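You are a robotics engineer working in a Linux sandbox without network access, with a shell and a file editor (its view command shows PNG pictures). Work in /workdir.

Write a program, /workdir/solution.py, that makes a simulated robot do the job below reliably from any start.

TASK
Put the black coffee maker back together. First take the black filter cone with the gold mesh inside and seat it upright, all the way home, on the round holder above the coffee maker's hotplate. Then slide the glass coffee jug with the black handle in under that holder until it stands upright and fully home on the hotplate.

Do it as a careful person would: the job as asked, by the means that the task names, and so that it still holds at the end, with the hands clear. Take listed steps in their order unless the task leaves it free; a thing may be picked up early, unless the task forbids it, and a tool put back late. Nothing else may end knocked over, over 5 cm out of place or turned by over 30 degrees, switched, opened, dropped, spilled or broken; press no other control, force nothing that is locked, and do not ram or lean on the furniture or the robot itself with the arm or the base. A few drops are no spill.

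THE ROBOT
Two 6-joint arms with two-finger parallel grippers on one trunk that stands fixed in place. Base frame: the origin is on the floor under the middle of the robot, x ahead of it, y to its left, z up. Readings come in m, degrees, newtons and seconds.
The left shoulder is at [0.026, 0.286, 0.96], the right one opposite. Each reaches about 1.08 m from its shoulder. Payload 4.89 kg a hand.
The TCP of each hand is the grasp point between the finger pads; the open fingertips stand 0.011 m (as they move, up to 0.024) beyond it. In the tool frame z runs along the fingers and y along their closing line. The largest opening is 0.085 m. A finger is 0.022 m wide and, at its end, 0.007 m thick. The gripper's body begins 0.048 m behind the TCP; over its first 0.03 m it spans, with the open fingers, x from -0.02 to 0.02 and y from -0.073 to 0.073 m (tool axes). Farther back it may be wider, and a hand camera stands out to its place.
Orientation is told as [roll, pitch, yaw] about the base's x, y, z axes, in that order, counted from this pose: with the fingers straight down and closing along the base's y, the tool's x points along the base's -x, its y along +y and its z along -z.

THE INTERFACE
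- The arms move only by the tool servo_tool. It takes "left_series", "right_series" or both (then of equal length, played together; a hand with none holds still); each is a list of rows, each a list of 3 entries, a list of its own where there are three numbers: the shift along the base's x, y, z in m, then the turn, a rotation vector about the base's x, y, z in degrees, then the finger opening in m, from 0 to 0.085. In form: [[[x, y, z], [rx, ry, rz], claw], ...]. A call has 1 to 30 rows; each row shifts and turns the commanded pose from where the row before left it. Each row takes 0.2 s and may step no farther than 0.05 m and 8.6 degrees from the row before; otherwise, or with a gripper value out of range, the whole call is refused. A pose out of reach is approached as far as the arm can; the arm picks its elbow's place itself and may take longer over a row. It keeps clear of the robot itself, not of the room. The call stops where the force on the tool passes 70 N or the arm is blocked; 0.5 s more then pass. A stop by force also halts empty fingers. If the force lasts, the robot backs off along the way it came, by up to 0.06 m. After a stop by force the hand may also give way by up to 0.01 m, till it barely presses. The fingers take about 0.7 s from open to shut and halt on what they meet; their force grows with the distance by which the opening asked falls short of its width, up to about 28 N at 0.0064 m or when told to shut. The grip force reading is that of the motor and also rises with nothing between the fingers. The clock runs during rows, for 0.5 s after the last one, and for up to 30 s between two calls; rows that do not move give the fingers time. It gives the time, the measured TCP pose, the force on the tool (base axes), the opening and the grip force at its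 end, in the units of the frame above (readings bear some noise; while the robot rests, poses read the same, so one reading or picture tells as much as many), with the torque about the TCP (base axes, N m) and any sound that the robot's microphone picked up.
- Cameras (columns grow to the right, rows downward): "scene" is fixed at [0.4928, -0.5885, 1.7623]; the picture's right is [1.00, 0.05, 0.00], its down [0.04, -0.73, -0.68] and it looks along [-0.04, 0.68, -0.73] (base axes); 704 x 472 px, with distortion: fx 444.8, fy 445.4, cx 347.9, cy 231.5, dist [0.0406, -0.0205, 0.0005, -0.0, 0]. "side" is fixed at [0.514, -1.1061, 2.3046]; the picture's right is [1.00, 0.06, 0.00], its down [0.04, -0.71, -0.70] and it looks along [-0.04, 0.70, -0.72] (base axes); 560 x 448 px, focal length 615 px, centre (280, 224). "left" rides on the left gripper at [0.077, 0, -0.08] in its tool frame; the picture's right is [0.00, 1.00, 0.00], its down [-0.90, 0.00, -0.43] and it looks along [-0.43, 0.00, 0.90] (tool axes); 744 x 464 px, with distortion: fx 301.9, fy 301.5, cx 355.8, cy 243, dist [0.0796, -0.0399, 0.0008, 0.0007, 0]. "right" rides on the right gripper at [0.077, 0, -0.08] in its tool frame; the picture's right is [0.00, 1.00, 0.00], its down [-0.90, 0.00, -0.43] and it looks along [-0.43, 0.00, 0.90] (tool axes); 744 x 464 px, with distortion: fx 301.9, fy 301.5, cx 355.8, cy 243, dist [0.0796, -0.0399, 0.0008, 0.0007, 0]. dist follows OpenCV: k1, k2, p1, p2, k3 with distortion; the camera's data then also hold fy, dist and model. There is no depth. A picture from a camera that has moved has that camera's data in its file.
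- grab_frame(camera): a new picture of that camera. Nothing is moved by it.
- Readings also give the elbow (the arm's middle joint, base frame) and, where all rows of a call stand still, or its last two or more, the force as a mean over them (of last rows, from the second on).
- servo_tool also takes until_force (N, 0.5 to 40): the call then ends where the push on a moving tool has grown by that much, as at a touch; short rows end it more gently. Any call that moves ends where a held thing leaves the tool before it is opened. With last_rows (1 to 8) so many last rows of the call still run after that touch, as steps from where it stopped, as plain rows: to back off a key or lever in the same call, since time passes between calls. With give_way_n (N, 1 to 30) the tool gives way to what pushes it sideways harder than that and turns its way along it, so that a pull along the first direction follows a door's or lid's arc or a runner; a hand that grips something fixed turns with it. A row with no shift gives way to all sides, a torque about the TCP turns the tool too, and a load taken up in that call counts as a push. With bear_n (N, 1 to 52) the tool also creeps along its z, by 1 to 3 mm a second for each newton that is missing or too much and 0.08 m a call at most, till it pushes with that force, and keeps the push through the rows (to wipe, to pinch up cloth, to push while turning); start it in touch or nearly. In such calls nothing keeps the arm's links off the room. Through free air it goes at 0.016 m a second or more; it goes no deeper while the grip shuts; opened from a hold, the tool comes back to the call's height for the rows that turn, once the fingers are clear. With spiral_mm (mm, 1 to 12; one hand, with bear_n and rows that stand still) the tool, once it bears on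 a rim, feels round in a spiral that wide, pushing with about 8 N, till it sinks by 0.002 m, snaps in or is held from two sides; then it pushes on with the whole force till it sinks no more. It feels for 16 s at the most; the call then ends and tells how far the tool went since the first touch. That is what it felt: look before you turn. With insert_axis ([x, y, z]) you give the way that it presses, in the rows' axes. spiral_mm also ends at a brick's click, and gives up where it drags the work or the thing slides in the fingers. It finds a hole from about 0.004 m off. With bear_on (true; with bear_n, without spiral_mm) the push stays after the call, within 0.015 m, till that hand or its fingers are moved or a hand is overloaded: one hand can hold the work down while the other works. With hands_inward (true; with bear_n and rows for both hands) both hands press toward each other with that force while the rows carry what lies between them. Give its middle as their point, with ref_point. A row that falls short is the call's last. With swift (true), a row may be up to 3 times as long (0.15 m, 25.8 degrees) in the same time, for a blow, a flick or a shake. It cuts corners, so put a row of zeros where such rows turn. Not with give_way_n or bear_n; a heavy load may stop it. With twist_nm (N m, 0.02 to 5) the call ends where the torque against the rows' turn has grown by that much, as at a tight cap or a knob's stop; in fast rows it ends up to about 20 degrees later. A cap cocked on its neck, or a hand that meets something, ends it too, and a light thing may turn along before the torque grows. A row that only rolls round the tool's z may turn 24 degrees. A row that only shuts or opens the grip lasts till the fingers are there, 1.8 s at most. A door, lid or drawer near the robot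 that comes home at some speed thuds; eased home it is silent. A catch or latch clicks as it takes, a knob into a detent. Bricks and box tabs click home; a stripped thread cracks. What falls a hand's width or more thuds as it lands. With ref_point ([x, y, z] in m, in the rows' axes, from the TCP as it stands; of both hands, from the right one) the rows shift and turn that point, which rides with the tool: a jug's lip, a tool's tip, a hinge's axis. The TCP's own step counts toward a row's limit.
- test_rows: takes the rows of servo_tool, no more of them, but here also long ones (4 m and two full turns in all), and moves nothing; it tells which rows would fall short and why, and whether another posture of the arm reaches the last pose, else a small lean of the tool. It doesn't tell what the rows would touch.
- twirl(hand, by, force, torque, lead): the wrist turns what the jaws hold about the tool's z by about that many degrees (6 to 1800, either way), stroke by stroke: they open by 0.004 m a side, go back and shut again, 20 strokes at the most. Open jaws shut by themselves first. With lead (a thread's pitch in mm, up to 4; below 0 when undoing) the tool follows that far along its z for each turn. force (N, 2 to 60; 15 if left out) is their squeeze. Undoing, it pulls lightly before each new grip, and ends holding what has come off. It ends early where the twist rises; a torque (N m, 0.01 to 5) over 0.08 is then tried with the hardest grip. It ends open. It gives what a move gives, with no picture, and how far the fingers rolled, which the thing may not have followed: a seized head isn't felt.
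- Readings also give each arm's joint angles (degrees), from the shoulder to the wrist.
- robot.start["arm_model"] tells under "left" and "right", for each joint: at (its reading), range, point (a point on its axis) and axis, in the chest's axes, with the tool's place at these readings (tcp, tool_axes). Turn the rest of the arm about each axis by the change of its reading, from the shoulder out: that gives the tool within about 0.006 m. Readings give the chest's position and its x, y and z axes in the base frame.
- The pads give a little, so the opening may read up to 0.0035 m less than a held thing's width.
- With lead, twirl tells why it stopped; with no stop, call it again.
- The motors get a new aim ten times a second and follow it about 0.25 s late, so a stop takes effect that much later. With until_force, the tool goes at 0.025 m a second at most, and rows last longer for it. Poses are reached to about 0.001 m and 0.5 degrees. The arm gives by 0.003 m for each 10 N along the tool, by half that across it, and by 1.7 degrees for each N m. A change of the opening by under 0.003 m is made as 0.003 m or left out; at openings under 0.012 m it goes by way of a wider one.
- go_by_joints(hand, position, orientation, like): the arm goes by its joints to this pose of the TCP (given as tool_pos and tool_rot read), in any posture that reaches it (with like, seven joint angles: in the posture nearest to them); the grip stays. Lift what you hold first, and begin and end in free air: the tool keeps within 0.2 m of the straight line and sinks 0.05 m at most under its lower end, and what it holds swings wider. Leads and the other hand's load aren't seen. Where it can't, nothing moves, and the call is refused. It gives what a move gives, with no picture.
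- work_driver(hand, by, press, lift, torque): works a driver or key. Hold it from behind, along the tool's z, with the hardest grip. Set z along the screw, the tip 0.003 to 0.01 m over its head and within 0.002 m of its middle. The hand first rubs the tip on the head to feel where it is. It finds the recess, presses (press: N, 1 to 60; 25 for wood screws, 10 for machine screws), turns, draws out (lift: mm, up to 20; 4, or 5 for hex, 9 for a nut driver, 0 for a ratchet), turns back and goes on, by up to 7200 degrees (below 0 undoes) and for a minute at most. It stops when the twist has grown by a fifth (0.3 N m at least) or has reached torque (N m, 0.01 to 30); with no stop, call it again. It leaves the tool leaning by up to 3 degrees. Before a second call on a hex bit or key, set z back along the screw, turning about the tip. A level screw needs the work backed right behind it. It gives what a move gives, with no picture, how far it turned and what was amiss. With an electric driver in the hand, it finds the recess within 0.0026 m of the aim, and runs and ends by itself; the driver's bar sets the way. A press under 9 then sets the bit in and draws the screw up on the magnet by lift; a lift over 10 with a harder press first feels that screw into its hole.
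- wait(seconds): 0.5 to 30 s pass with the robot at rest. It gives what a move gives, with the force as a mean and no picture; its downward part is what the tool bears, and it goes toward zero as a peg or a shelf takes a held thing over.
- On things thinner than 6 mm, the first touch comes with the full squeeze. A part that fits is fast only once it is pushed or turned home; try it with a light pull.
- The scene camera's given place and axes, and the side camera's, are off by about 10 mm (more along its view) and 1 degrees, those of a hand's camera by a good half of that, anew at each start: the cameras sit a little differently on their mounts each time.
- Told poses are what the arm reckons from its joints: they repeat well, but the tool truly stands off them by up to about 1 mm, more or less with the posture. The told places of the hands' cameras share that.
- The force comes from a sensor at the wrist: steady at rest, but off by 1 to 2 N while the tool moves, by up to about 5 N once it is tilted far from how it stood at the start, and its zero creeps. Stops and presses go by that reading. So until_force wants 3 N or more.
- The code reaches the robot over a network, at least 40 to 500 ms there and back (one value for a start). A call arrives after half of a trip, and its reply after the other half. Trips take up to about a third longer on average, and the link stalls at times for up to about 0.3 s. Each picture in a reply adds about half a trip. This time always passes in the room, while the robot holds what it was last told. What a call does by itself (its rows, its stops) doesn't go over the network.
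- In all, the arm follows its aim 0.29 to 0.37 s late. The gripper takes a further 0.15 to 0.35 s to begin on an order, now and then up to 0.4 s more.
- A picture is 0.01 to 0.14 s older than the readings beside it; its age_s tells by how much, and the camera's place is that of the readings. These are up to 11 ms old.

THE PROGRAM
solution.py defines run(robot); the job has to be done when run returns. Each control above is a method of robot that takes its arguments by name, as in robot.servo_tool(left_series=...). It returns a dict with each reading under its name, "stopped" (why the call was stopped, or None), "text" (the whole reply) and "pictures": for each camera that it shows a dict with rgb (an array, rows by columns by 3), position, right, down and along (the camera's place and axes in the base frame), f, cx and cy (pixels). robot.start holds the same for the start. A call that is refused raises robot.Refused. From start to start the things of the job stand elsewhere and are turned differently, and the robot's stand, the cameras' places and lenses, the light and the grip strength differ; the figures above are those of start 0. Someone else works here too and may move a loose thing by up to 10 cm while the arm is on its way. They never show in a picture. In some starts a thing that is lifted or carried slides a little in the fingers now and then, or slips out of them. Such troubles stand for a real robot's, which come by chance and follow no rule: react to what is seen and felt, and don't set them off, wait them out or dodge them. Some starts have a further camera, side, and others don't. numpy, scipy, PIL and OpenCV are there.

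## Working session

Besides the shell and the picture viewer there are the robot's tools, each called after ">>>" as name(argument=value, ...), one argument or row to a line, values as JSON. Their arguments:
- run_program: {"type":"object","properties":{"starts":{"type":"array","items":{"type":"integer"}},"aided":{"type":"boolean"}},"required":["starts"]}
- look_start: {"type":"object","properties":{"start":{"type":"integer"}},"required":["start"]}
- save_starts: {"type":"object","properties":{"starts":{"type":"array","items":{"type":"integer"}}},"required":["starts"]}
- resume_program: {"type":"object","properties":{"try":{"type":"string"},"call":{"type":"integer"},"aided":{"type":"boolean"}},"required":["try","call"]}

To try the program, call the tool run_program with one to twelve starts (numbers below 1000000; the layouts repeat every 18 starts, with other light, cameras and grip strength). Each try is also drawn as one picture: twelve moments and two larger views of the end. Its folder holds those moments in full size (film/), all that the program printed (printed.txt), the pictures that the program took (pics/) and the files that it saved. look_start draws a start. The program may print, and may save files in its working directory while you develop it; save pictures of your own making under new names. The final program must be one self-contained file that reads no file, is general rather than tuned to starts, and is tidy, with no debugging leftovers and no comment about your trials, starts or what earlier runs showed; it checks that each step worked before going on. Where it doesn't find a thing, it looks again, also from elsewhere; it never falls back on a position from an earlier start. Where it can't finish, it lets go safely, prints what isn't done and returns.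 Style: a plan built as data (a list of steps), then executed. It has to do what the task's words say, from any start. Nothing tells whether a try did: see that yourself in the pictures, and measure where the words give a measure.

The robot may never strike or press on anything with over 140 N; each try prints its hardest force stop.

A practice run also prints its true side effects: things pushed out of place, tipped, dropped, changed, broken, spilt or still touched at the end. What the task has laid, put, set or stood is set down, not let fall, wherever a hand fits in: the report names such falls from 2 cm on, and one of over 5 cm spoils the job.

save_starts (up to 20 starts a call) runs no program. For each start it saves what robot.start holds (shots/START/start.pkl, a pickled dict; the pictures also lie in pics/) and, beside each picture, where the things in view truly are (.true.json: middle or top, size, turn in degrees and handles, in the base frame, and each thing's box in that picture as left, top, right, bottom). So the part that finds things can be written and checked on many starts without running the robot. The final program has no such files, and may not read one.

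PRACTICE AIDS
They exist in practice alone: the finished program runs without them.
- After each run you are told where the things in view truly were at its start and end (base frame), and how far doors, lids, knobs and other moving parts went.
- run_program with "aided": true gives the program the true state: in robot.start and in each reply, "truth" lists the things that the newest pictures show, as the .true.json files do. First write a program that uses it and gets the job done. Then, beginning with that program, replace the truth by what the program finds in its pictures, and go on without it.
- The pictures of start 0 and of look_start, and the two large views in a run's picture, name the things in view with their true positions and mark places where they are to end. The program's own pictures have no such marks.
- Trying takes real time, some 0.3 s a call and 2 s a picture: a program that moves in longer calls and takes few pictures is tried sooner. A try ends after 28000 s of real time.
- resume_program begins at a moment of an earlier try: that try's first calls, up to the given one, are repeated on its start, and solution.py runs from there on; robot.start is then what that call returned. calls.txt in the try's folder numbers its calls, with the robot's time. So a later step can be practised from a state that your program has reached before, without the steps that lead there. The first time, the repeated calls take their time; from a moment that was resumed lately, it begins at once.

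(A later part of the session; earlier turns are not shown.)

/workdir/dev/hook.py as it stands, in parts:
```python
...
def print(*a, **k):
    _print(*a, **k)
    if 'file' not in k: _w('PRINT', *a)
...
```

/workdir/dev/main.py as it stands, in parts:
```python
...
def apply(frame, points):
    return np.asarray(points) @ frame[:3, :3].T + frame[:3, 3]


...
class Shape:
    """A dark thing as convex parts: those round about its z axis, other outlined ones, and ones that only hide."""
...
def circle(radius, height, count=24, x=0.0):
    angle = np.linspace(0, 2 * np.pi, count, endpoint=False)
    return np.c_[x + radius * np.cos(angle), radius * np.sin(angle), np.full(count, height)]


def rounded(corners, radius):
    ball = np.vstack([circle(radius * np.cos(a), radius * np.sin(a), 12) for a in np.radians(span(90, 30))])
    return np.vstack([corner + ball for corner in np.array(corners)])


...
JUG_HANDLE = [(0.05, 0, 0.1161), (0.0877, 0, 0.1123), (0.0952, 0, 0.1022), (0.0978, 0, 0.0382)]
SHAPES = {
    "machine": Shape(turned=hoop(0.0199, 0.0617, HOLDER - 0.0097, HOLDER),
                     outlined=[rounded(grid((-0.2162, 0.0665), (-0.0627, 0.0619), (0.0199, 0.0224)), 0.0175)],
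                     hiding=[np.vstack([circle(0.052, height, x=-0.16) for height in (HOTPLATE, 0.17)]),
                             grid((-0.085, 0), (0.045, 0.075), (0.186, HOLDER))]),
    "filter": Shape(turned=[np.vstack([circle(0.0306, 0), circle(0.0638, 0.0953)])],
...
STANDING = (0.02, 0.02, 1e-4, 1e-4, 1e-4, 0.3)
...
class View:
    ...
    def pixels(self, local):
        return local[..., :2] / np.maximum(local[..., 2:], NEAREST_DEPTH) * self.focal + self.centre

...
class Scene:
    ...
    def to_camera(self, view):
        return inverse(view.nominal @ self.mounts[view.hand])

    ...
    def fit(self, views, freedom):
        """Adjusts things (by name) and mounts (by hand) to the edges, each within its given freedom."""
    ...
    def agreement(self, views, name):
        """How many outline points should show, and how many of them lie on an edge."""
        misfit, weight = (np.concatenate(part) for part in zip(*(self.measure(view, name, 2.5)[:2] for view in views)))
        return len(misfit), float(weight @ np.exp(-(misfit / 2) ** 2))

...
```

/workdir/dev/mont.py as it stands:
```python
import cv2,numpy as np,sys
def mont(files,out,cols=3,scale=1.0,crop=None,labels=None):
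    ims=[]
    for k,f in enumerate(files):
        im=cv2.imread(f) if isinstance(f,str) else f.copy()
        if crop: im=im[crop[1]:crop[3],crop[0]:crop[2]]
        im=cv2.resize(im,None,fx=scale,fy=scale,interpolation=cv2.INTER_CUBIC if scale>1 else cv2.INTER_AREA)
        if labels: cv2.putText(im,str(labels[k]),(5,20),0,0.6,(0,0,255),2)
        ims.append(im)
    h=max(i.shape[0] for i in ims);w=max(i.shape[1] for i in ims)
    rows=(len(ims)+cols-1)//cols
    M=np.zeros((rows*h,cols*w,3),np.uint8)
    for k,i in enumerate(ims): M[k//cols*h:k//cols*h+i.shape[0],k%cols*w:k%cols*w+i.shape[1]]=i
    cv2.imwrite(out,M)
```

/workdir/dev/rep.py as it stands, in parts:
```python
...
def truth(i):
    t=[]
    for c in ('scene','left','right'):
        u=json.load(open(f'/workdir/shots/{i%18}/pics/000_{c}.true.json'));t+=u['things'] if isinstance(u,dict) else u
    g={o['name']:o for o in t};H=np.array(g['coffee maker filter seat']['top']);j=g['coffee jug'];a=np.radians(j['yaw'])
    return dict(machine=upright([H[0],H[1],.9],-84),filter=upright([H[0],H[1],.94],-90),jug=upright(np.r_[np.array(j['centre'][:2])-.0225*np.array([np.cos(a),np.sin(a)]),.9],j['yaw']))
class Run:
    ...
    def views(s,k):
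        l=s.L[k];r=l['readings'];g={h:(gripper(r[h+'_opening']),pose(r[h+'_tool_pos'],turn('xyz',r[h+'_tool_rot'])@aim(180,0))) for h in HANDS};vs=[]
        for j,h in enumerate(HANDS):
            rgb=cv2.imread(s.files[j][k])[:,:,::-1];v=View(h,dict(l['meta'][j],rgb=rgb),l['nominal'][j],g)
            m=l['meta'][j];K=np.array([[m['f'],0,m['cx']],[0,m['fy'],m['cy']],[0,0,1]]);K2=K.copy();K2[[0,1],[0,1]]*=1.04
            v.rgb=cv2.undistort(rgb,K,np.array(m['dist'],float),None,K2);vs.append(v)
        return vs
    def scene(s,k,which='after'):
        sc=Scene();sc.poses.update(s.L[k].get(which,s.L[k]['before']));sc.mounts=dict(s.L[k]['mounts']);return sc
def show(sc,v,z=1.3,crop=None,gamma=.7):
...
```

```bash
cd /workdir && cat dev/hook.py && cat dev/rep.py && ls runs && ls runs/006_start4 && ls runs/006_start4/pics | head -50
```

```text
# ---- development logging
import pickle as _pk, time as _tm
_log = open('log.txt', 'w'); _looks = []
def _f(T): u = untwist(T); return '[%.1f %.1f %.1f | %.1f %.1f %.1f]' % (*(u[:3] * 1e3), *np.degrees(u[3:]))
def _w(*a): print(*a, file=_log, flush=True)
_run = run; _look = Arms.look; _move = Arms.move; _obs = Job.observe; _init = View.__init__; _jobs = []
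def _vinit(s, hand, picture, nominal, grippers):
    _init(s, hand, picture, nominal, grippers); s.meta = {k: v for k, v in picture.items() if k != 'rgb'}
View.__init__ = _vinit
def _look2(s):
    v = _look(s); j = _jobs[0]
    _looks.append(dict(readings={k: x for k, x in s.readings.items() if k.startswith(('left', 'right', 'clock'))}, meta=[x.meta for x in v], nominal=[x.nominal for x in v],
                       before=dict(j.poses), mounts=dict(j.scene.mounts), held=j.held, in_hand=j.in_hand))
    return v
def _move2(s, goals, *a, **k):
    ok = _move(s, goals, *a, **k); r = s.readings
    _w('  move', r['clock'], 'ok' if ok else 'NOT', r['right_tool_pos'], r['right_tool_rot'], 'F', r['right_force'], r['right_opening'], [round(x) for x in r['right_joint angles']], (r['stopped'] or '')[:90])
    return ok
def _obs2(s):
    t = _tm.process_time(); old = s.in_hand; v = _obs(s); _looks[-1]['after'] = dict(s.poses); o = ''
    for n in s.poses:
        c, m = s.scene.agreement(v, n) if n == 'machine' or not s.held or n == s.held else (0, 0)
        if c: o += ' %s %s %d/%.2f' % (n[0], _f(s.poses[n] if n == 'machine' else s.in_lane(n)), c, m / c)
    if s.held and not near(old, s.in_hand, .003, 2): o += ' SLID ' + _f(inverse(old) @ s.in_hand)
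    _w('look', len(_looks) - 1, s.held or '-', '%.1fs' % (_tm.process_time() - t) + o)
    return v
Arms.look, Arms.move, Job.observe = _look2, _move2, _obs2
_ji = Job.__init__
def _ji2(s, r): _ji(s, r); _jobs[:] = [s]
Job.__init__ = _ji2
_print = print
def print(*a, **k):
    _print(*a, **k)
    if 'file' not in k: _w('PRINT', *a)
def run(robot):
    _looks.clear()
    try: _run(robot)
    finally:
        _w('mounts', [_f(m) for m in _jobs[0].scene.mounts.values()]); _pk.dump(_looks, open('looks.pkl', 'wb'))
import pickle,glob,cv2,numpy as np,json
import main as M
from main import *
from mont import mont
np.set_printoptions(precision=4,suppress=True,linewidth=150)
def f6(T): u=untwist(T);return '[%.1f %.1f %.1f | %.1f %.1f %.1f]'%(*(u[:3]*1e3),*np.degrees(u[3:]))
def truth(i):
    t=[]
    for c in ('scene','left','right'):
        u=json.load(open(f'/workdir/shots/{i%18}/pics/000_{c}.true.json'));t+=u['things'] if isinstance(u,dict) else u
    g={o['name']:o for o in t};H=np.array(g['coffee maker filter seat']['top']);j=g['coffee jug'];a=np.radians(j['yaw'])
    return dict(machine=upright([H[0],H[1],.9],-84),filter=upright([H[0],H[1],.94],-90),jug=upright(np.r_[np.array(j['centre'][:2])-.0225*np.array([np.cos(a),np.sin(a)]),.9],j['yaw']))
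class Run:
    def __init__(s,name):
        s.d='/workdir/runs/'+name;s.L=pickle.load(open(s.d+'/looks.pkl','rb'))
        s.files=[[f for f in sorted(glob.glob(f'{s.d}/pics/*_{h}.png')) if '/000_' not in f] for h in HANDS]
    def views(s,k):
        l=s.L[k];r=l['readings'];g={h:(gripper(r[h+'_opening']),pose(r[h+'_tool_pos'],turn('xyz',r[h+'_tool_rot'])@aim(180,0))) for h in HANDS};vs=[]
        for j,h in enumerate(HANDS):
            rgb=cv2.imread(s.files[j][k])[:,:,::-1];v=View(h,dict(l['meta'][j],rgb=rgb),l['nominal'][j],g)
            m=l['meta'][j];K=np.array([[m['f'],0,m['cx']],[0,m['fy'],m['cy']],[0,0,1]]);K2=K.copy();K2[[0,1],[0,1]]*=1.04
            v.rgb=cv2.undistort(rgb,K,np.array(m['dist'],float),None,K2);vs.append(v)
        return vs
    def scene(s,k,which='after'):
        sc=Scene();sc.poses.update(s.L[k].get(which,s.L[k]['before']));sc.mounts=dict(s.L[k]['mounts']);return sc
def show(sc,v,z=1.3,crop=None,gamma=.7):
    im=(255*(v.rgb[:,:,::-1]/255.)**gamma).astype(np.uint8);o=np.zeros(2)
    if crop: im=im[crop[1]:crop[3],crop[0]:crop[2]];o=np.array(crop[:2])
    im=cv2.resize(im,None,fx=z,fy=z,interpolation=cv2.INTER_CUBIC)
    for n in [v.hand]+list(sc.poses):
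        sh,fr=sc.bodies(v)[n];p,nr,g=outline(v,sh,fr,sc.others(v,n))
        if not len(p):continue
        at=v.pixels(apply(fr,p));m,w=v.match(at,nr,g,2.5)
        for u,ww,gg in zip((at-o+.5)*z-.5,w*np.exp(-(m/2)**2),g):
            cv2.circle(im,(int(round(u[0])),int(round(u[1]))),1,((255,255,0) if gg else (0,255,0)) if ww>.4 else (0,0,255),-1)
    return im
002_start0
003_start0
004_start1
004_start10
004_start11
004_start12
004_start2
004_start3
004_start4
004_start5
004_start6
004_start7
004_start8
004_start9
005_start0
005_start10
005_start14
006_start1
006_start10
006_start4
calls.txt
film
film.png
log.txt
looks.pkl
pics
printed.txt
solution.py
000_left.json
000_left.png
000_right.json
000_right.png
000_scene.json
000_scene.png
000_side.json
000_side.png
001_left.json
001_left.png
002_right.json
002_right.png
005_left.json
005_left.png
006_right.json
006_right.png
008_left.json
008_left.png
009_right.json
009_right.png
012_left.json
012_left.png
013_right.json
013_right.png
019_left.json
019_left.png
020_right.json
020_right.png
023_left.json
023_left.png
024_right.json
024_right.png
029_left.json
029_left.png
030_right.json
030_right.png
034_left.json
034_left.png
035_right.json
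035_right.png
038_left.json
038_left.png
039_right.json
039_right.png
042_left.json
042_left.png
043_right.json
043_right.png
047_left.json
047_left.png
```

```bash
cd /workdir && sed -n 755,800p dev/main.py; for r in 006_start1 006_start4; do echo == $r; grep -v "^  move.* ok " runs/$r/log.txt | cut -c1-230; done
```

```text
    Step("seat the filter on its holder", Job.seat_filter, Job.filter_seated, 8),
    Step("slide the jug home on the hotplate", Job.slide_jug_in, Job.jug_home, 8),
    Step("draw the hand clear", Job.withdraw, Job.hands_clear, 4),
]


def run(robot):
    """Works at the first step of the plan that the latest pictures do not show as done, until there is none."""
    job, tried = Job(robot), Counter()
    while True:
        step = next((step for step in PLAN if not step.is_done(job)), None)
        if step is None:
            print("Done: the filter is seated on its holder and the jug stands home on the hotplate.")
            return
        if tried[step] == step.attempts:
            print("Not done:", "; ".join(rest.aim for rest in PLAN[PLAN.index(step):]))
            return
        tried[step] += 1
        for action in (step.act, Job.recover, Job.recover):
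            try:
                action(job)
                break
            except (Trouble, robot.Refused) as trouble:
                print(f"{step.aim}: {trouble}")
== 006_start1
look 4 - 0.8s m [597.2 169.1 899.9 | -0.0 0.0 -84.3] 335/0.66 f [0.1 0.2 40.1 | 0.0 -0.0 2.2] 272/0.90 j [231.0 21.4 -0.1 | 0.0 0.0 -176.6] 576/0.61
look 5 - 2.5s m [597.0 169.0 899.9 | -0.0 0.0 -84.3] 328/0.65 f [0.1 1.0 40.0 | 0.0 -0.0 1.9] 244/0.90 j [231.2 19.9 -0.0 | 0.0 0.0 -178.3] 595/0.51
look 6 - 2.4s m [596.8 169.0 899.9 | 0.0 0.0 -84.4] 316/0.63 f [-0.2 0.5 40.0 | 0.0 -0.0 2.5] 184/0.94 j [230.6 20.6 -0.0 | 0.0 0.0 -178.4] 642/0.47
look 7 jug 0.7s m [597.5 169.0 899.9 | 0.0 0.0 -84.4] 319/0.62 j [228.2 20.2 18.2 | -1.3 -0.3 -177.3] 614/0.56
look 8 jug 0.7s m [597.3 168.8 899.9 | 0.0 0.0 -84.5] 294/0.61 j [402.2 -0.1 19.3 | 1.2 -0.2 -177.8] 611/0.54
look 9 jug 0.7s m [597.2 168.9 899.9 | 0.0 0.0 -84.6] 279/0.61 j [401.5 0.9 20.5 | -0.1 -0.4 -0.6] 614/0.51
look 10 jug 0.7s m [597.1 168.9 899.9 | 0.0 0.0 -84.6] 279/0.61 j [398.8 0.9 6.2 | 0.1 0.0 -0.6] 619/0.49
look 11 jug 0.6s m [597.1 168.9 899.9 | 0.0 0.0 -84.7] 279/0.61 j [400.5 0.9 5.6 | 0.1 0.0 -0.5] 618/0.49
  move 72.9 NOT [0.566, -0.3028, 1.0189] [0.0, 0.3, -93.8] F [0.2, -0.4, -2.6] 0.0137 [-2, 4, 0, 104, 108, 90, 92] stopped in row 7 (right hand): the force on the tool changed by as much as was asked; the 
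look 12 - 2.3s m [597.1 168.9 899.9 | 0.0 0.0 -84.7] 282/0.61 f [-0.3 0.2 40.1 | -0.0 -0.0 2.8] 184/0.94 j [399.5 1.0 -0.0 | 0.0 -0.0 -1.6] 586/0.50
look 13 - 1.4s m [597.8 168.8 899.8 | 0.0 0.0 -84.6] 441/0.66 f [0.1 -0.0 40.0 | 0.0 -0.0 2.5] 308/0.91 j [396.8 -5.2 0.0 | 0.0 -0.0 -0.4] 193/0.80
look 14 - 1.0s m [597.5 168.8 899.8 | 0.0 0.0 -84.6] 469/0.58 f [0.3 0.4 39.9 | 0.0 -0.0 2.5] 373/0.82 j [396.9 -5.1 0.0 | 0.0 -0.0 -0.4] 193/0.80
look 15 - 1.9s m [597.7 168.8 899.8 | 0.0 0.0 -84.6] 515/0.55 f [-0.2 0.2 39.8 | -0.0 -0.0 140.7] 405/0.78 j [396.8 -5.2 0.0 | 0.0 -0.0 -0.3] 193/0.78
PRINT seat the filter on its holder: the filter is no longer where it was seen
look 16 - 1.3s m [597.9 168.9 899.8 | 0.0 0.0 -84.6] 448/0.66 f [0.1 -0.0 39.8 | 0.0 -0.0 3.1] 307/0.91 j [397.0 -5.2 0.1 | 0.0 -0.0 -0.2] 193/0.80
look 17 - 1.3s m [597.9 168.9 899.7 | -0.0 0.0 -84.6] 447/0.65 f [0.0 -0.0 39.9 | 0.0 -0.0 2.9] 307/0.91 j [396.9 -5.5 0.1 | 0.0 -0.0 -0.3] 195/0.80
look 18 - 1.0s m [597.5 169.0 899.7 | -0.0 0.0 -84.7] 471/0.58 f [0.1 0.4 39.8 | 0.0 -0.0 3.0] 374/0.85 j [396.9 -4.7 0.1 | 0.0 -0.0 -0.3] 195/0.80
look 19 - 1.9s m [597.8 168.8 899.7 | 0.0 0.0 -84.7] 496/0.56 f [-0.3 0.4 39.7 | 0.0 -0.0 2.8] 406/0.79 j [397.0 -4.8 0.1 | 0.0 -0.0 -0.2] 193/0.76
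look 20 filter 0.2s m [598.4 169.5 899.7 | -0.0 0.0 -84.8] 442/0.59 f [0.2 -0.9 64.6 | -0.5 -0.1 2.8] 344/0.84
look 21 filter 0.2s m [597.4 169.0 899.7 | -0.0 0.0 -84.4] 344/0.62 f [134.9 0.6 64.0 | 0.1 -0.0 -0.1] 634/0.85
look 22 filter 0.2s m [597.9 168.7 899.6 | -0.0 0.0 -84.4] 375/0.63 f [159.2 0.3 100.0 | 0.2 -0.0 -0.1] 640/0.83
look 23 filter 0.2s m [597.7 168.9 899.6 | -0.0 0.0 -84.5] 317/0.65 f [160.9 0.7 227.6 | -0.0 -0.1 -0.1] 562/0.84
look 24 filter 0.1s m [597.6 168.9 899.6 | 0.0 0.0 -84.6] 331/0.66 f [90.0 -0.5 228.1 | -0.2 0.2 -0.1] 598/0.83
look 25 filter 0.1s m [597.5 168.9 899.6 | 0.0 0.0 -84.7] 333/0.67 f [55.0 1.0 220.8 | -0.2 0.2 -0.3] 599/0.83
look 26 filter 0.2s m [597.8 169.1 899.6 | 0.0 0.0 -84.7] 374/0.69 f [0.1 -0.2 212.8 | 0.1 0.1 0.1] 527/0.82
look 27 filter 0.2s m [597.8 169.2 899.6 | 0.0 0.0 -84.6] 370/0.68 f [0.2 -0.1 204.0 | 0.1 0.0 0.1] 520/0.81
  move 157.0 NOT [0.5926, 0.0828, 1.1812] [0.7, 57.3, -92.5] F [-0.2, -1.1, 1.0] 0.0141 [17, 16, 0, 89, 134, 38, 124] stopped in row 6 (right hand): the force on the tool changed by as much as was asked; the 
look 28 - 1.0s m [597.6 168.9 899.6 | 0.0 0.0 -84.4] 403/0.71 f [0.2 0.6 196.9 | 0.0 -0.0 -3.4] 379/0.80 j [396.8 -6.7 0.2 | 0.0 -0.0 -0.5] 194/0.79
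look 29 - 0.9s m [597.8 169.0 899.6 | 0.0 0.0 -84.5] 380/0.68 f [0.6 -3.6 196.9 | 0.0 -0.0 -4.2] 105/0.95 j [399.3 -2.4 0.1 | 0.0 -0.0 -0.5] 489/0.71
look 30 - 0.9s m [597.7 168.9 899.6 | 0.0 0.0 -84.4] 391/0.67 f [0.7 -3.5 197.0 | 0.0 -0.0 -7.0] 104/0.95 j [398.5 -2.7 0.1 | 0.0 -0.0 -0.5] 565/0.69
look 31 - 0.8s m [597.9 168.8 899.6 | 0.0 0.0 -84.4] 388/0.68 f [0.6 -3.4 197.0 | 0.0 -0.0 -6.2] 105/0.95 j [399.1 -2.8 0.1 | 0.0 -0.0 -0.4] 651/0.65
look 32 jug 0.2s m [597.5 168.9 899.6 | 0.0 0.0 -84.4] 357/0.65 j [400.3 -3.0 51.3 | -0.2 -0.6 -0.4] 480/0.64
look 33 jug 0.2s m [597.7 168.8 899.6 | 0.0 0.0 -84.2] 427/0.62 j [165.1 -0.5 52.0 | 0.3 0.4 -0.2] 380/0.72
look 34 jug 0.2s m [597.8 168.8 899.6 | 0.0 0.0 -84.3] 476/0.63 j [109.8 0.6 53.1 | 0.4 0.3 -0.3] 357/0.70
look 35 jug 0.2s m [597.9 168.8 899.6 | 0.0 0.0 -84.2] 458/0.59 j [54.7 0.5 51.2 | 0.1 0.0 -0.1] 312/0.73
look 36 jug 0.2s m [598.2 169.0 899.5 | 0.0 0.0 -83.8] 471/0.60 j [0.1 -0.4 49.6 | -0.3 0.1 -0.5] 151/0.84
look 37 jug 0.2s m [598.1 169.1 899.5 | 0.0 0.0 -83.6] 477/0.61 j [-0.0 0.8 45.8 | 0.1 0.1 -0.9] 167/0.85
  move 210.7 NOT [0.5926, 0.0801, 1.0486] [0.6, 65.3, -92.3] F [-0.2, -1.1, -0.4] 0.0137 [15, 26, 0, 103, 163, 30, 128] stopped in row 6 (right hand): the force on the tool changed by as much as was asked; the 
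look 38 - 1.4s m [598.2 169.1 899.5 | 0.0 0.0 -83.9] 459/0.67 f [0.5 0.1 197.1 | 0.0 -0.0 -2.7] 142/0.90 j [-0.3 -1.0 40.0 | 0.0 -0.0 -0.5] 204/0.88
look 39 - 1.3s m [597.8 168.8 899.5 | 0.0 0.0 -84.0] 472/0.69 f [0.4 -3.1 197.2 | 0.0 -0.0 -6.8] 104/0.95 j [-0.4 -1.5 40.0 | 0.0 -0.0 0.6] 222/0.85
look 40 - 1.1s m [597.5 169.0 899.5 | 0.0 0.0 -84.1] 391/0.70 f [0.4 0.3 197.1 | 0.0 -0.0 -7.5] 380/0.80 j [-0.2 -0.1 40.0 | 0.0 -0.0 -0.4] 187/0.91
look 41 - 1.0s m [597.8 169.1 899.5 | 0.0 0.0 -84.1] 383/0.69 f [0.3 0.4 197.1 | 0.0 -0.0 -4.1] 429/0.79 j [-0.1 -0.3 40.0 | 0.0 -0.0 -0.3] 189/0.91
look 42 - 1.0s m [598.0 169.3 899.5 | 0.0 0.0 -84.2] 349/0.67 f [0.1 -0.0 196.9 | -0.0 -0.0 151.3] 531/0.78 j [0.2 -0.5 40.0 | 0.0 -0.0 -0.2] 200/0.90
PRINT seat the filter on its holder: the filter is no longer where it was seen
look 43 - 1.0s m [597.7 169.2 899.5 | 0.0 0.0 -84.2] 380/0.69 f [0.3 0.5 196.9 | 0.0 -0.0 -11.5] 377/0.81 j [-0.2 -0.6 40.0 | 0.0 -0.0 -0.1] 188/0.92
look 44 - 1.0s m [597.7 168.8 899.5 | 0.0 0.0 -84.1] 471/0.69 f [0.6 -3.6 196.9 | 0.0 -0.0 -5.8] 105/0.94 j [-0.2 -1.4 40.0 | 0.0 -0.0 0.7] 222/0.86
look 45 - 1.9s m [597.6 169.0 899.5 | 0.0 0.0 -84.2] 391/0.70 f [0.9 0.3 197.9 | 0.0 -0.0 0.6] 376/0.74 j [-0.2 -0.4 40.0 | 0.0 -0.0 -0.2] 191/0.91
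PRINT seat the filter on its holder: the filter is no longer where it was seen
look 46 - 1.0s m [597.7 169.1 899.6 | 0.0 0.0 -84.3] 396/0.71 f [0.9 0.3 197.9 | 0.0 -0.0 3.6] 300/0.79 j [-0.1 -0.6 40.0 | 0.0 -0.0 0.1] 183/0.93
look 47 - 0.9s m [597.4 168.7 899.6 | 0.0 0.0 -84.1] 471/0.67 f [0.3 -0.6 197.8 | 0.0 -0.0 0.6] 105/0.97 j [-0.3 -1.5 40.0 | 0.0 -0.0 0.9] 222/0.86
PRINT Done: the filter is seated on its holder and the jug stands home on the hotplate.
mounts ['[-1.3 0.4 9.6 | 0.2 -0.7 -0.2]', '[-1.4 3.2 -1.8 | -0.3 0.5 0.2]']
== 006_start4
look 4 - 2.0s m [644.9 120.4 900.0 | 0.0 0.0 -82.0] 289/0.59 f [0.1 2.4 40.0 | -0.0 -0.0 0.7] 179/0.94 j [199.8 10.0 -0.1 | 0.0 -0.0 15.4] 594/0.61
look 5 - 2.3s m [644.9 120.4 900.0 | 0.0 0.0 -82.0] 290/0.59 f [0.1 2.5 40.0 | 0.0 -0.0 0.6] 179/0.94 j [207.1 -58.1 0.0 | 0.0 -0.0 19.9] 671/0.61
PRINT stand the jug out of the way, handle outward: the jug is no longer where it was seen
look 6 - 2.3s m [645.0 120.4 900.0 | 0.0 0.0 -82.0] 289/0.58 f [0.1 2.5 39.9 | -0.0 -0.0 0.7] 179/0.94 j [207.1 -57.8 -0.0 | 0.0 -0.0 19.4] 568/0.57
look 7 - 2.6s m [644.8 120.4 900.1 | 0.0 0.0 -82.0] 288/0.59 f [0.1 2.5 39.9 | 0.0 -0.0 0.7] 179/0.95 j [207.1 -57.2 -0.0 | 0.0 -0.0 19.0] 606/0.60
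look 8 - 2.3s m [644.7 120.4 900.1 | 0.0 0.0 -82.0] 290/0.60 f [0.0 2.6 39.9 | 0.0 -0.0 0.6] 179/0.94 j [207.6 -56.6 -0.0 | 0.0 -0.0 18.8] 662/0.47
look 9 - 2.1s m [644.7 120.4 900.1 | 0.0 0.0 -82.0] 290/0.59 f [0.0 2.6 39.9 | 0.0 -0.0 0.7] 179/0.94 j [207.3 -58.4 -0.1 | 0.0 -0.0 20.2] 759/0.47
look 10 jug 0.7s m [644.7 120.3 900.1 | 0.0 0.0 -82.0] 291/0.59 j [209.2 -56.9 17.7 | -0.3 -0.5 18.9] 660/0.56
look 11 jug 0.7s m [644.8 120.3 900.1 | 0.0 0.0 -82.0] 289/0.60 j [403.4 -0.1 20.6 | -0.1 -1.8 19.3] 625/0.47
look 12 jug 0.7s m [644.8 120.4 900.2 | 0.0 0.0 -82.0] 291/0.59 j [399.2 -0.1 20.0 | 0.1 0.2 0.3] 637/0.49
look 13 jug 0.7s m [644.7 120.3 900.2 | 0.0 0.0 -82.0] 289/0.59 j [396.2 1.5 6.6 | 0.7 2.1 -0.1] 629/0.53 SLID [-3.2 0.8 0.0 | 0.4 1.9 -0.4]
look 14 jug 0.7s m [644.7 120.2 900.2 | 0.0 0.0 -82.0] 287/0.59 j [400.1 0.1 6.0 | -0.2 0.0 -0.3] 637/0.52
  move 77.1 NOT [0.6367, -0.3521, 1.0199] [-0.2, -0.2, -91.0] F [0.1, -0.2, -2.1] 0.0137 [-6, 12, 0, 94, 106, 90, 84] stopped in row 7 (right hand): the force on the tool changed by as much as was asked; the 
look 15 - 2.2s m [644.6 120.3 900.2 | 0.0 0.0 -82.0] 288/0.59 f [-0.0 2.8 39.7 | 0.0 -0.0 0.7] 179/0.95 j [399.7 -0.7 -0.0 | 0.0 -0.0 0.7] 600/0.52
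look 16 - 1.3s m [647.4 120.0 900.2 | 0.0 0.0 -82.3] 463/0.59 f [0.3 0.3 39.7 | 0.0 -0.0 0.9] 299/0.93 j [398.7 -2.5 0.0 | 0.0 -0.0 1.1] 177/0.74
look 17 - 2.0s m [647.6 119.4 900.1 | -0.0 0.0 -82.9] 496/0.50 f [-0.2 -0.1 39.7 | 0.0 -0.0 1.6] 367/0.89 j [398.2 1.5 0.1 | 0.0 -0.0 1.9] 177/0.76
look 18 - 1.9s m [647.5 119.9 900.1 | 0.0 0.0 -84.1] 542/0.56 f [-0.2 0.1 39.6 | 0.0 -0.0 3.2] 410/0.86 j [398.4 10.3 0.1 | 0.0 -0.0 3.0] 178/0.76
look 19 filter 0.2s m [647.7 120.0 900.0 | -0.0 0.0 -84.1] 470/0.61 f [0.2 -0.8 64.6 | -0.4 -0.2 3.3] 333/0.88
look 20 filter 0.2s m [646.8 119.9 900.0 | -0.0 0.0 -84.0] 367/0.62 f [134.2 1.8 64.0 | 0.3 -0.0 -0.5] 653/0.85
look 21 filter 0.2s m [647.5 119.8 900.0 | -0.0 0.0 -84.0] 406/0.63 f [159.8 -0.4 100.2 | 0.4 -0.1 -0.2] 658/0.83
look 22 filter 0.2s m [647.0 120.0 900.0 | -0.0 0.0 -84.1] 336/0.62 f [159.8 0.0 228.0 | 0.1 0.2 0.3] 578/0.88
look 23 filter 0.2s m [647.0 119.9 900.0 | -0.0 0.0 -84.1] 353/0.64 f [89.5 -0.3 227.7 | -0.6 0.2 -0.2] 607/0.89
look 24 filter 0.2s m [647.0 120.0 900.0 | -0.0 0.0 -84.1] 357/0.65 f [54.6 -0.1 221.0 | 0.1 -0.1 -0.2] 608/0.89
look 25 filter 0.2s m [647.5 120.2 900.0 | -0.0 0.0 -84.1] 388/0.66 f [0.3 -0.3 211.6 | 0.1 -0.3 0.3] 525/0.85
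look 26 filter 0.1s m [647.4 120.1 899.9 | -0.0 0.0 -84.1] 384/0.67 f [-0.3 0.0 204.7 | 0.2 0.2 0.2] 519/0.83
  move 138.8 NOT [0.6433, 0.0331, 1.1823] [-0.3, 57.3, -93.1] F [0.5, -0.6, 1.3] 0.0141 [11, 18, 0, 84, 123, 35, 115] stopped in row 7 (right hand): the force on the tool changed by as much as was asked; the 
look 27 - 1.0s m [647.8 120.4 899.9 | -0.0 0.0 -84.0] 439/0.69 f [-0.0 0.2 197.3 | 0.0 -0.0 -1.5] 376/0.87 j [399.2 9.2 0.2 | 0.0 -0.0 2.8] 176/0.73
look 28 - 0.7s m [647.3 119.9 899.9 | -0.0 0.0 -84.1] 401/0.65 f [-0.0 -1.3 197.3 | 0.0 -0.0 1.9] 99/0.97 j [400.0 11.7 0.2 | 0.0 -0.0 2.2] 480/0.75
look 29 - 0.9s m [647.0 119.8 899.9 | -0.0 0.0 -84.1] 407/0.64 f [-0.2 -0.9 197.3 | 0.0 -0.0 0.9] 100/0.97 j [399.6 12.3 0.2 | 0.0 -0.0 2.3] 570/0.74
look 30 - 0.8s m [647.0 119.9 899.9 | -0.0 0.0 -84.1] 411/0.66 f [-0.3 -0.8 197.3 | 0.0 -0.0 0.2] 100/0.97 j [399.6 11.6 0.2 | 0.0 -0.0 2.4] 647/0.69
look 31 jug 0.2s m [647.1 119.9 899.9 | -0.0 0.0 -84.1] 376/0.64 j [400.7 12.2 50.7 | -0.0 -0.5 2.0] 482/0.69
look 32 jug 0.2s m [647.2 119.8 899.9 | -0.0 0.0 -84.0] 445/0.64 j [164.2 -0.2 51.7 | 0.1 0.6 0.1] 389/0.74
look 33 jug 0.2s m [647.3 119.8 899.8 | -0.0 0.0 -83.9] 515/0.64 j [110.4 -0.2 51.4 | 0.3 -0.7 0.0] 349/0.72
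look 34 jug 0.2s m [647.6 119.8 899.8 | -0.0 0.0 -83.8] 485/0.64 j [55.7 -0.8 51.8 | -0.2 -0.0 -0.2] 313/0.73
look 35 jug 0.2s m [647.4 119.6 899.8 | -0.0 0.0 -83.6] 499/0.63 j [-1.2 1.6 49.6 | -0.2 0.2 -0.4] 140/0.85
look 36 jug 0.2s m [647.6 119.9 899.7 | -0.0 0.0 -83.5] 502/0.63 j [1.0 -0.6 45.7 | -0.1 -0.2 -1.0] 163/0.85
  move 190.1 NOT [0.6429, 0.0292, 1.0495] [-0.3, 65.7, -92.5] F [0.7, -0.3, -2.0] 0.0137 [9, 27, 0, 99, 150, 27, 116] stopped in row 6 (right hand): the force on the tool changed by as much as was asked; the 
look 37 - 2.6s m [647.7 119.8 899.7 | -0.0 0.0 -83.7] 486/0.67 f [0.3 0.1 198.0 | 0.0 -0.0 6.0] 141/0.89 j [-0.2 -0.7 40.0 | 0.0 -0.0 -0.0] 199/0.89
look 38 - 1.0s m [647.4 119.9 899.7 | -0.0 0.0 -83.8] 494/0.69 f [-0.3 -0.4 198.0 | 0.0 -0.0 2.5] 99/0.96 j [-0.1 -1.4 40.0 | 0.0 -0.0 1.1] 218/0.85
PRINT Done: the filter is seated on its holder and the jug stands home on the hotplate.
mounts ['[4.1 -0.7 -0.3 | 0.4 -0.0 0.2]', '[2.0 -2.8 -0.0 | -0.3 0.0 -0.4]']
```

View /workdir/runs/006_start4/film.png

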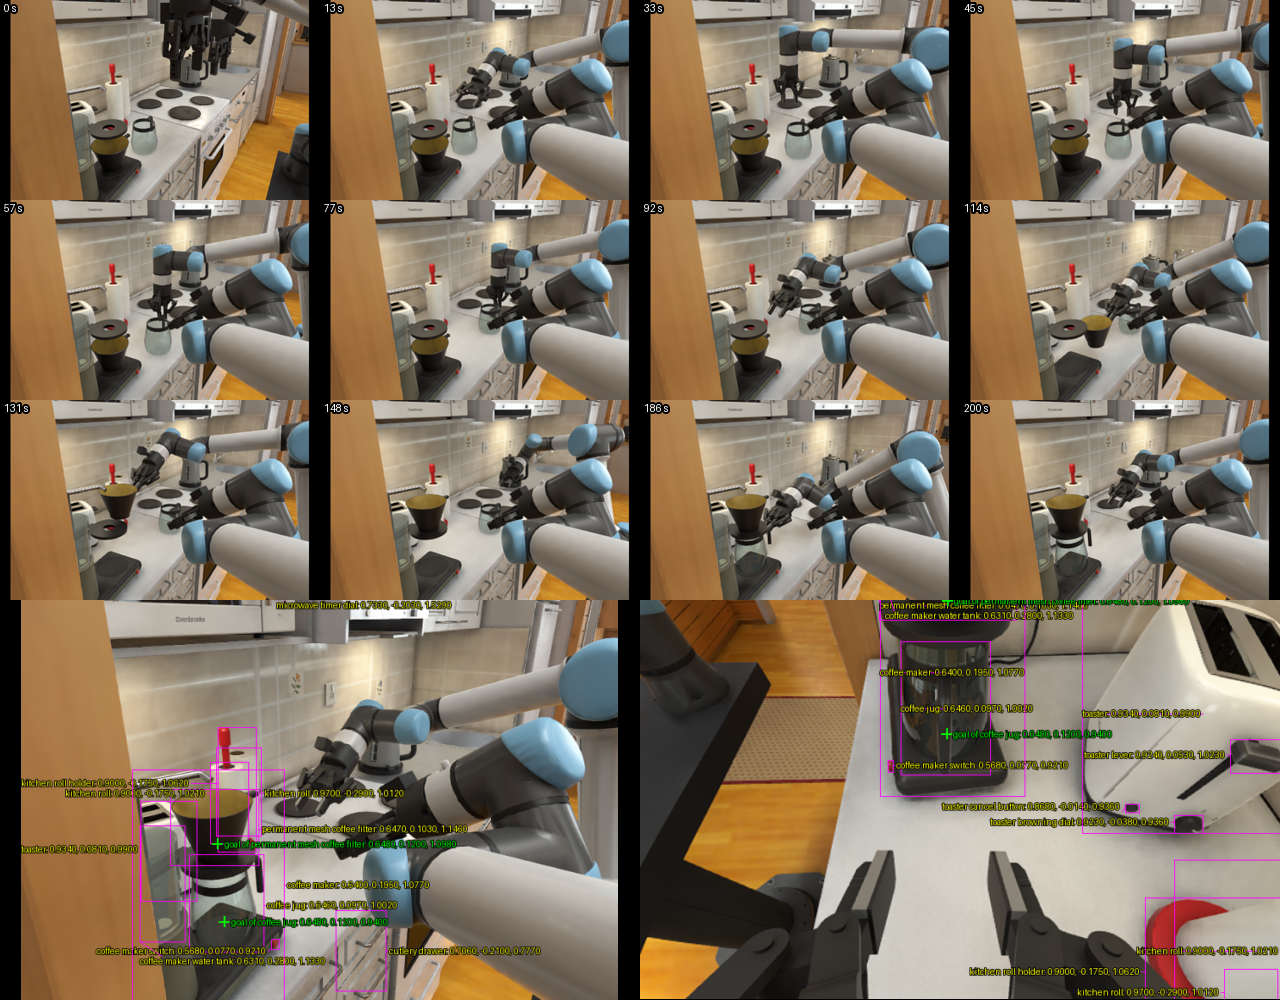

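```bash
cd /workdir/dev && cat mont.py && cat > t1.py <<'E'
from rep import *
ims=[]
for r,k,crop in (('006_start4',8,(220,60,520,330)),('006_start1',5,(220,60,520,330)),('006_start10',6,(220,60,520,330))):
    R=Run(r);v=R.views(k)[1];sc=R.scene(k)
    im=v.rgb[crop[1]:crop[3],crop[0]:crop[2],::-1];ims.append(cv2.resize(im,None,fx=2,fy=2,interpolation=cv2.INTER_CUBIC))
    ims.append(show(sc,v,2,crop,1))
cv2.imwrite('/tmp/a.png',np.hstack([np.vstack(ims[i:i+2]) for i in (0,2,4)]))
E
python t1.py
```

```text
import cv2,numpy as np,sys
def mont(files,out,cols=3,scale=1.0,crop=None,labels=None):
    ims=[]
    for k,f in enumerate(files):
        im=cv2.imread(f) if isinstance(f,str) else f.copy()
        if crop: im=im[crop[1]:crop[3],crop[0]:crop[2]]
        im=cv2.resize(im,None,fx=scale,fy=scale,interpolation=cv2.INTER_CUBIC if scale>1 else cv2.INTER_AREA)
        if labels: cv2.putText(im,str(labels[k]),(5,20),0,0.6,(0,0,255),2)
        ims.append(im)
    h=max(i.shape[0] for i in ims);w=max(i.shape[1] for i in ims)
    rows=(len(ims)+cols-1)//cols
    M=np.zeros((rows*h,cols*w,3),np.uint8)
    for k,i in enumerate(ims): M[k//cols*h:k//cols*h+i.shape[0],k%cols*w:k%cols*w+i.shape[1]]=i
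    cv2.imwrite(out,M)
```

View /tmp/a.png

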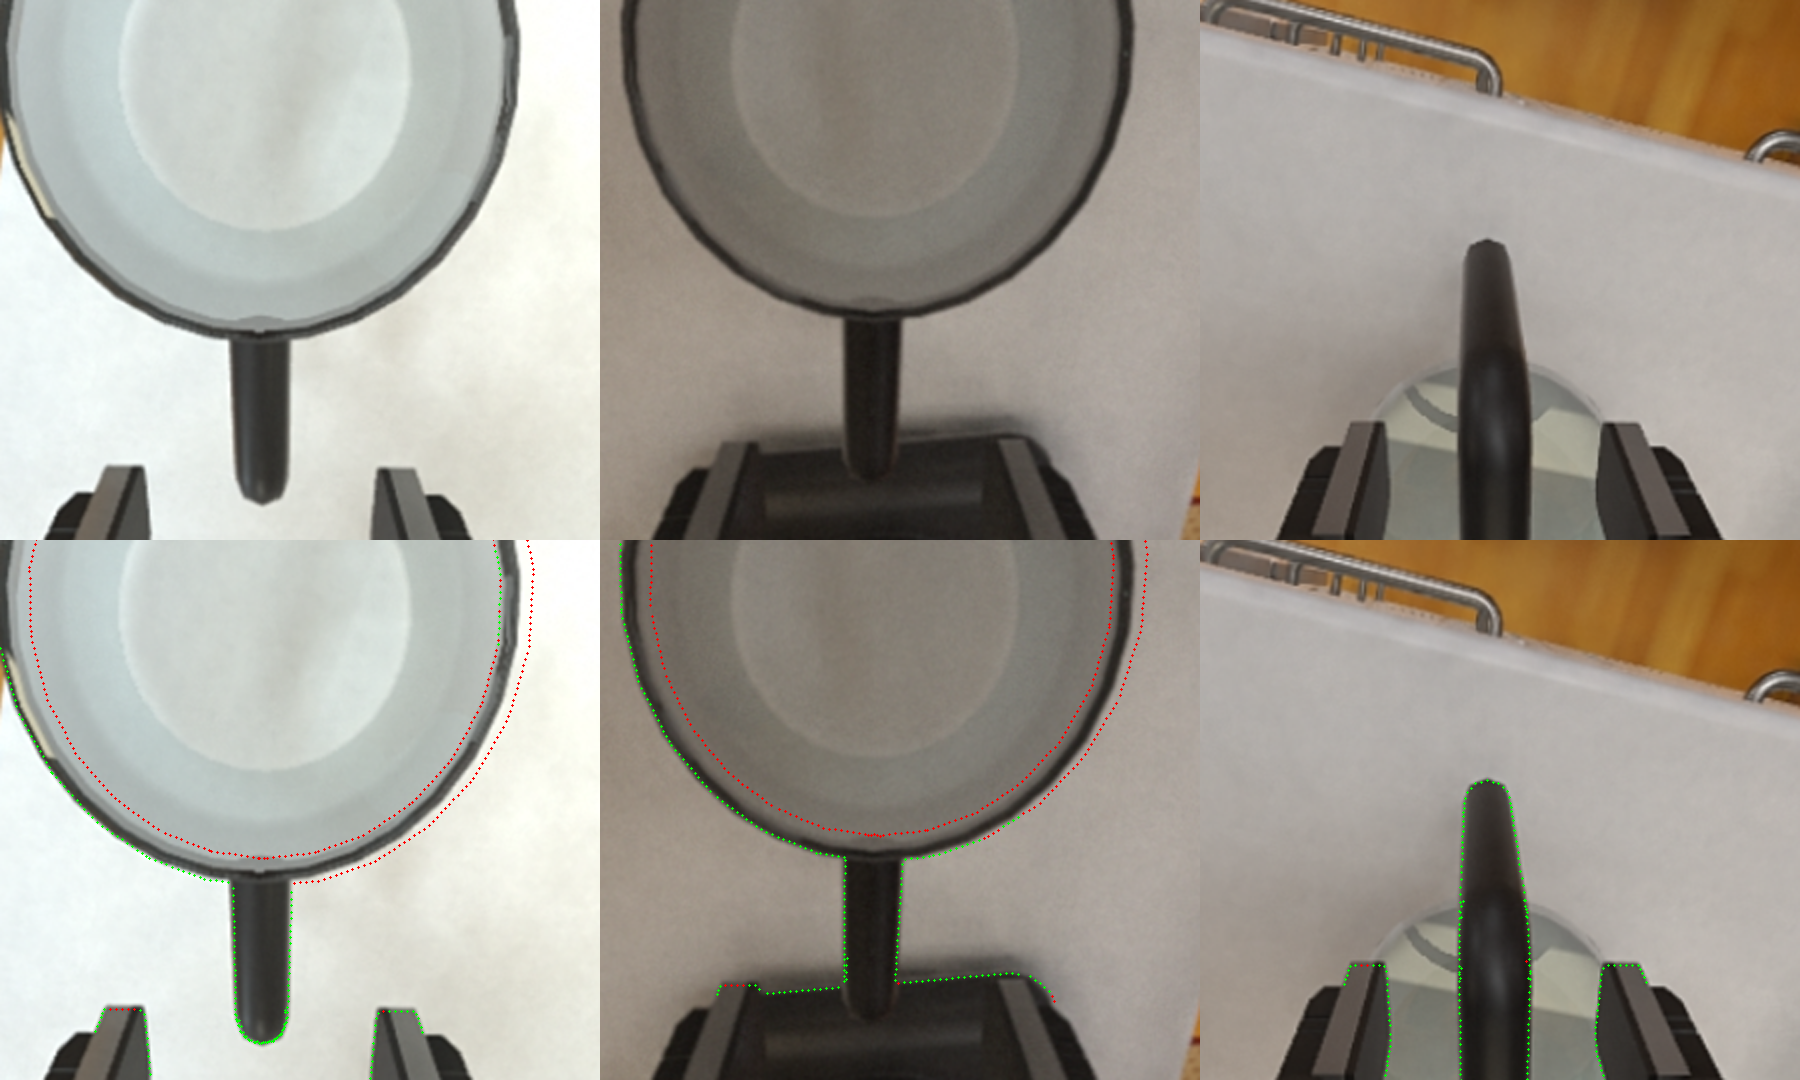

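```bash
cd /workdir/dev && cat > t2.py <<'E'
from rep import *
import time
from scipy.optimize import minimize
def band(lo,hi):
    rims=np.stack([circle(r,z) for r,z in (lo[0],lo[1],hi[0],hi[1])],axis=1)
    return [np.vstack([rims[k-1],rims[k]]) for k in range(len(rims))]
def mk(p):
    rl,rh,t,zl,zh=p[:5]
    SHAPES['jug']=Shape(turned=band(((rl-t,zl),(rl,zl)),((rh-t,zh),(rh,zh))),outlined=[rounded(e,0.0065) for e in zip(JUG_HANDLE,JUG_HANDLE[1:])])
D=[]
for r,ks in (('006_start4',(2,3,6,8,9,28,30,37)),('006_start1',(2,3,4,5,6,29,31,38)),('006_start10',(2,3,4,6))):
    R=Run(r)
    for k in ks:
        sc=R.scene(max(k,4),'before' if k<4 else 'after');D.append((sc,R.views(k),sc.poses['jug']))
def ev(p,verb=False):
    mk(p);o=[]
    for sc,v,f in D:
        sc.poses['jug']=f;sc.fit(v,{'jug':STANDING});c,m=sc.agreement(v,'jug');o.append(m/c)
    if verb: print(np.round(p,4),np.round(np.mean(o),3),np.round(o,2),flush=True)
    return -np.mean(o)
t=time.time();ev([.0468,.0468,.0005,.1083,.1235],1);print(time.time()-t)
for d in (.001,.002,.003,.004):
    for th in (.0005,.002): ev([.0468+d,.0468-d,th,.1083,.1235],1)
E
python t2.py
```

```text
[0.0468 0.0468 0.0005 0.1083 0.1235] 0.675 [0.69 0.63 0.57 0.48 0.48 0.75 0.69 0.89 0.66 0.69 0.6  0.5  0.48 0.71 0.65 0.87 0.68 0.75 0.89 0.84]
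0.9722518920898438
[0.0478 0.0458 0.0005 0.1083 0.1235] 0.8 [0.78 0.83 0.62 0.66 0.75 0.82 0.83 0.94 0.74 0.78 0.89 0.65 0.79 0.76 0.8  0.92 0.76 0.8  0.96 0.94]
[0.0478 0.0458 0.002  0.1083 0.1235] 0.724 [0.78 0.72 0.61 0.62 0.56 0.75 0.71 0.92 0.73 0.77 0.66 0.63 0.58 0.69 0.66 0.91 0.76 0.74 0.85 0.82]
[0.0488 0.0448 0.0005 0.1083 0.1235] 0.711 [0.78 0.8  0.61 0.62 0.47 0.73 0.61 0.9  0.73 0.82 0.67 0.69 0.47 0.68 0.62 0.89 0.76 0.74 0.83 0.81]
[0.0488 0.0448 0.002  0.1083 0.1235] 0.703 [0.77 0.8  0.59 0.54 0.47 0.75 0.7  0.89 0.71 0.8  0.63 0.5  0.54 0.68 0.67 0.87 0.73 0.81 0.83 0.75]
[0.0498 0.0438 0.0005 0.1083 0.1235] 0.656 [0.7  0.77 0.61 0.57 0.4  0.65 0.55 0.82 0.66 0.78 0.86 0.59 0.4  0.58 0.48 0.82 0.69 0.8  0.69 0.7 ]
[0.0498 0.0438 0.002  0.1083 0.1235] 0.62 [0.64 0.69 0.52 0.52 0.43 0.67 0.55 0.82 0.61 0.71 0.63 0.56 0.39 0.62 0.54 0.8  0.6  0.69 0.72 0.69]
[0.0508 0.0428 0.0005 0.1083 0.1235] 0.561 [0.59 0.63 0.53 0.55 0.32 0.6  0.4  0.75 0.55 0.71 0.6  0.62 0.31 0.49 0.41 0.73 0.55 0.63 0.58 0.67]
[0.0508 0.0428 0.002  0.1083 0.1235] 0.534 [0.49 0.54 0.52 0.43 0.37 0.58 0.45 0.74 0.53 0.64 0.54 0.49 0.38 0.52 0.44 0.71 0.43 0.58 0.61 0.66]
```

```bash
cd /workdir/dev && sed -i '/^t=time.time/,$d' t2.py && cat >> t2.py <<'E'
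def mk(p):
    rl,rh,t,zl,zh,hr=p[:6];H=[(.05,0,p[6]),(p[7],0,p[8]),(p[9],0,p[10]),(p[11],0,p[12])]
    SHAPES['jug']=Shape(turned=band(((rl-t,zl),(rl,zl)),((rh-t,zh),(rh,zh))),outlined=[rounded(e,hr) for e in zip(H,H[1:])])
p=np.array([.0478,.0458,.0005,.1083,.1235,.0065,.1161,.0877,.1123,.0952,.1022,.0978,.0382]);b=ev(p,1)
for s in (.0006,.0003,.0003,.00015):
    for i in range(len(p)):
        for d in (s,-s):
            imp=False
            while True:
                q=p.copy();q[i]+=d
                if q[2]<0: break
                e=ev(q)
                if e<b-1e-4: p,b,imp=q,e,True
                else: break
            if imp: break
    ev(p,1)
E
timeout 560 python t2.py
```

```text
[0.0478 0.0458 0.0005 0.1083 0.1235 0.0065 0.1161 0.0877 0.1123 0.0952 0.1022 0.0978 0.0382] 0.8 [0.78 0.83 0.62 0.66 0.75 0.82 0.83 0.94 0.74 0.78 0.89 0.65 0.79 0.76 0.8  0.92 0.76 0.8  0.96 0.94]
[0.0478 0.0458 0.0005 0.1083 0.1235 0.0065 0.1155 0.0871 0.1123 0.0952 0.1022 0.0978 0.0382] 0.801 [0.78 0.83 0.61 0.66 0.76 0.82 0.83 0.93 0.74 0.78 0.9  0.65 0.79 0.77 0.8  0.93 0.77 0.79 0.96 0.94]
[0.0481 0.0458 0.0005 0.1083 0.1235 0.0065 0.1155 0.0874 0.1123 0.0952 0.1022 0.0978 0.0382] 0.802 [0.78 0.83 0.62 0.69 0.74 0.8  0.8  0.93 0.74 0.79 0.93 0.69 0.77 0.76 0.77 0.92 0.77 0.8  0.95 0.93]
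[0.0481 0.0458 0.0005 0.1083 0.1235 0.0065 0.1155 0.0874 0.1123 0.0952 0.1022 0.0978 0.0382] 0.802 [0.78 0.83 0.62 0.69 0.74 0.8  0.8  0.93 0.74 0.79 0.93 0.69 0.77 0.76 0.77 0.92 0.77 0.8  0.95 0.93]
[0.048  0.0458 0.0005 0.1083 0.1235 0.0066 0.1158 0.0871 0.1123 0.0952 0.1022 0.0978 0.0382] 0.806 [0.78 0.83 0.62 0.69 0.76 0.81 0.83 0.93 0.74 0.79 0.91 0.67 0.79 0.77 0.79 0.93 0.78 0.79 0.96 0.94]
```

```bash
cd /workdir/dev && cat > t1.py <<'E'
from rep import *
ims=[]
for r,k,j in (('006_start4',4,0),('006_start1',4,0),('006_start4',16,1),('006_start1',14,1)):
    R=Run(r);v=R.views(k)[j];sc=R.scene(k);sc.poses['machine']=truth(int(r[9:]))['machine']
    c=v.pixels(apply(sc.to_camera(v)@sc.poses['machine'],[0,0,.04])).astype(int);crop=(max(c[0]-150,0),max(c[1]-100,0),c[0]+150,c[1]+100)
    ims.append(show(sc,v,3,crop,.55))
mont(ims,'/tmp/a.png',2)
E
python t1.py
```

```text
(no output)
```

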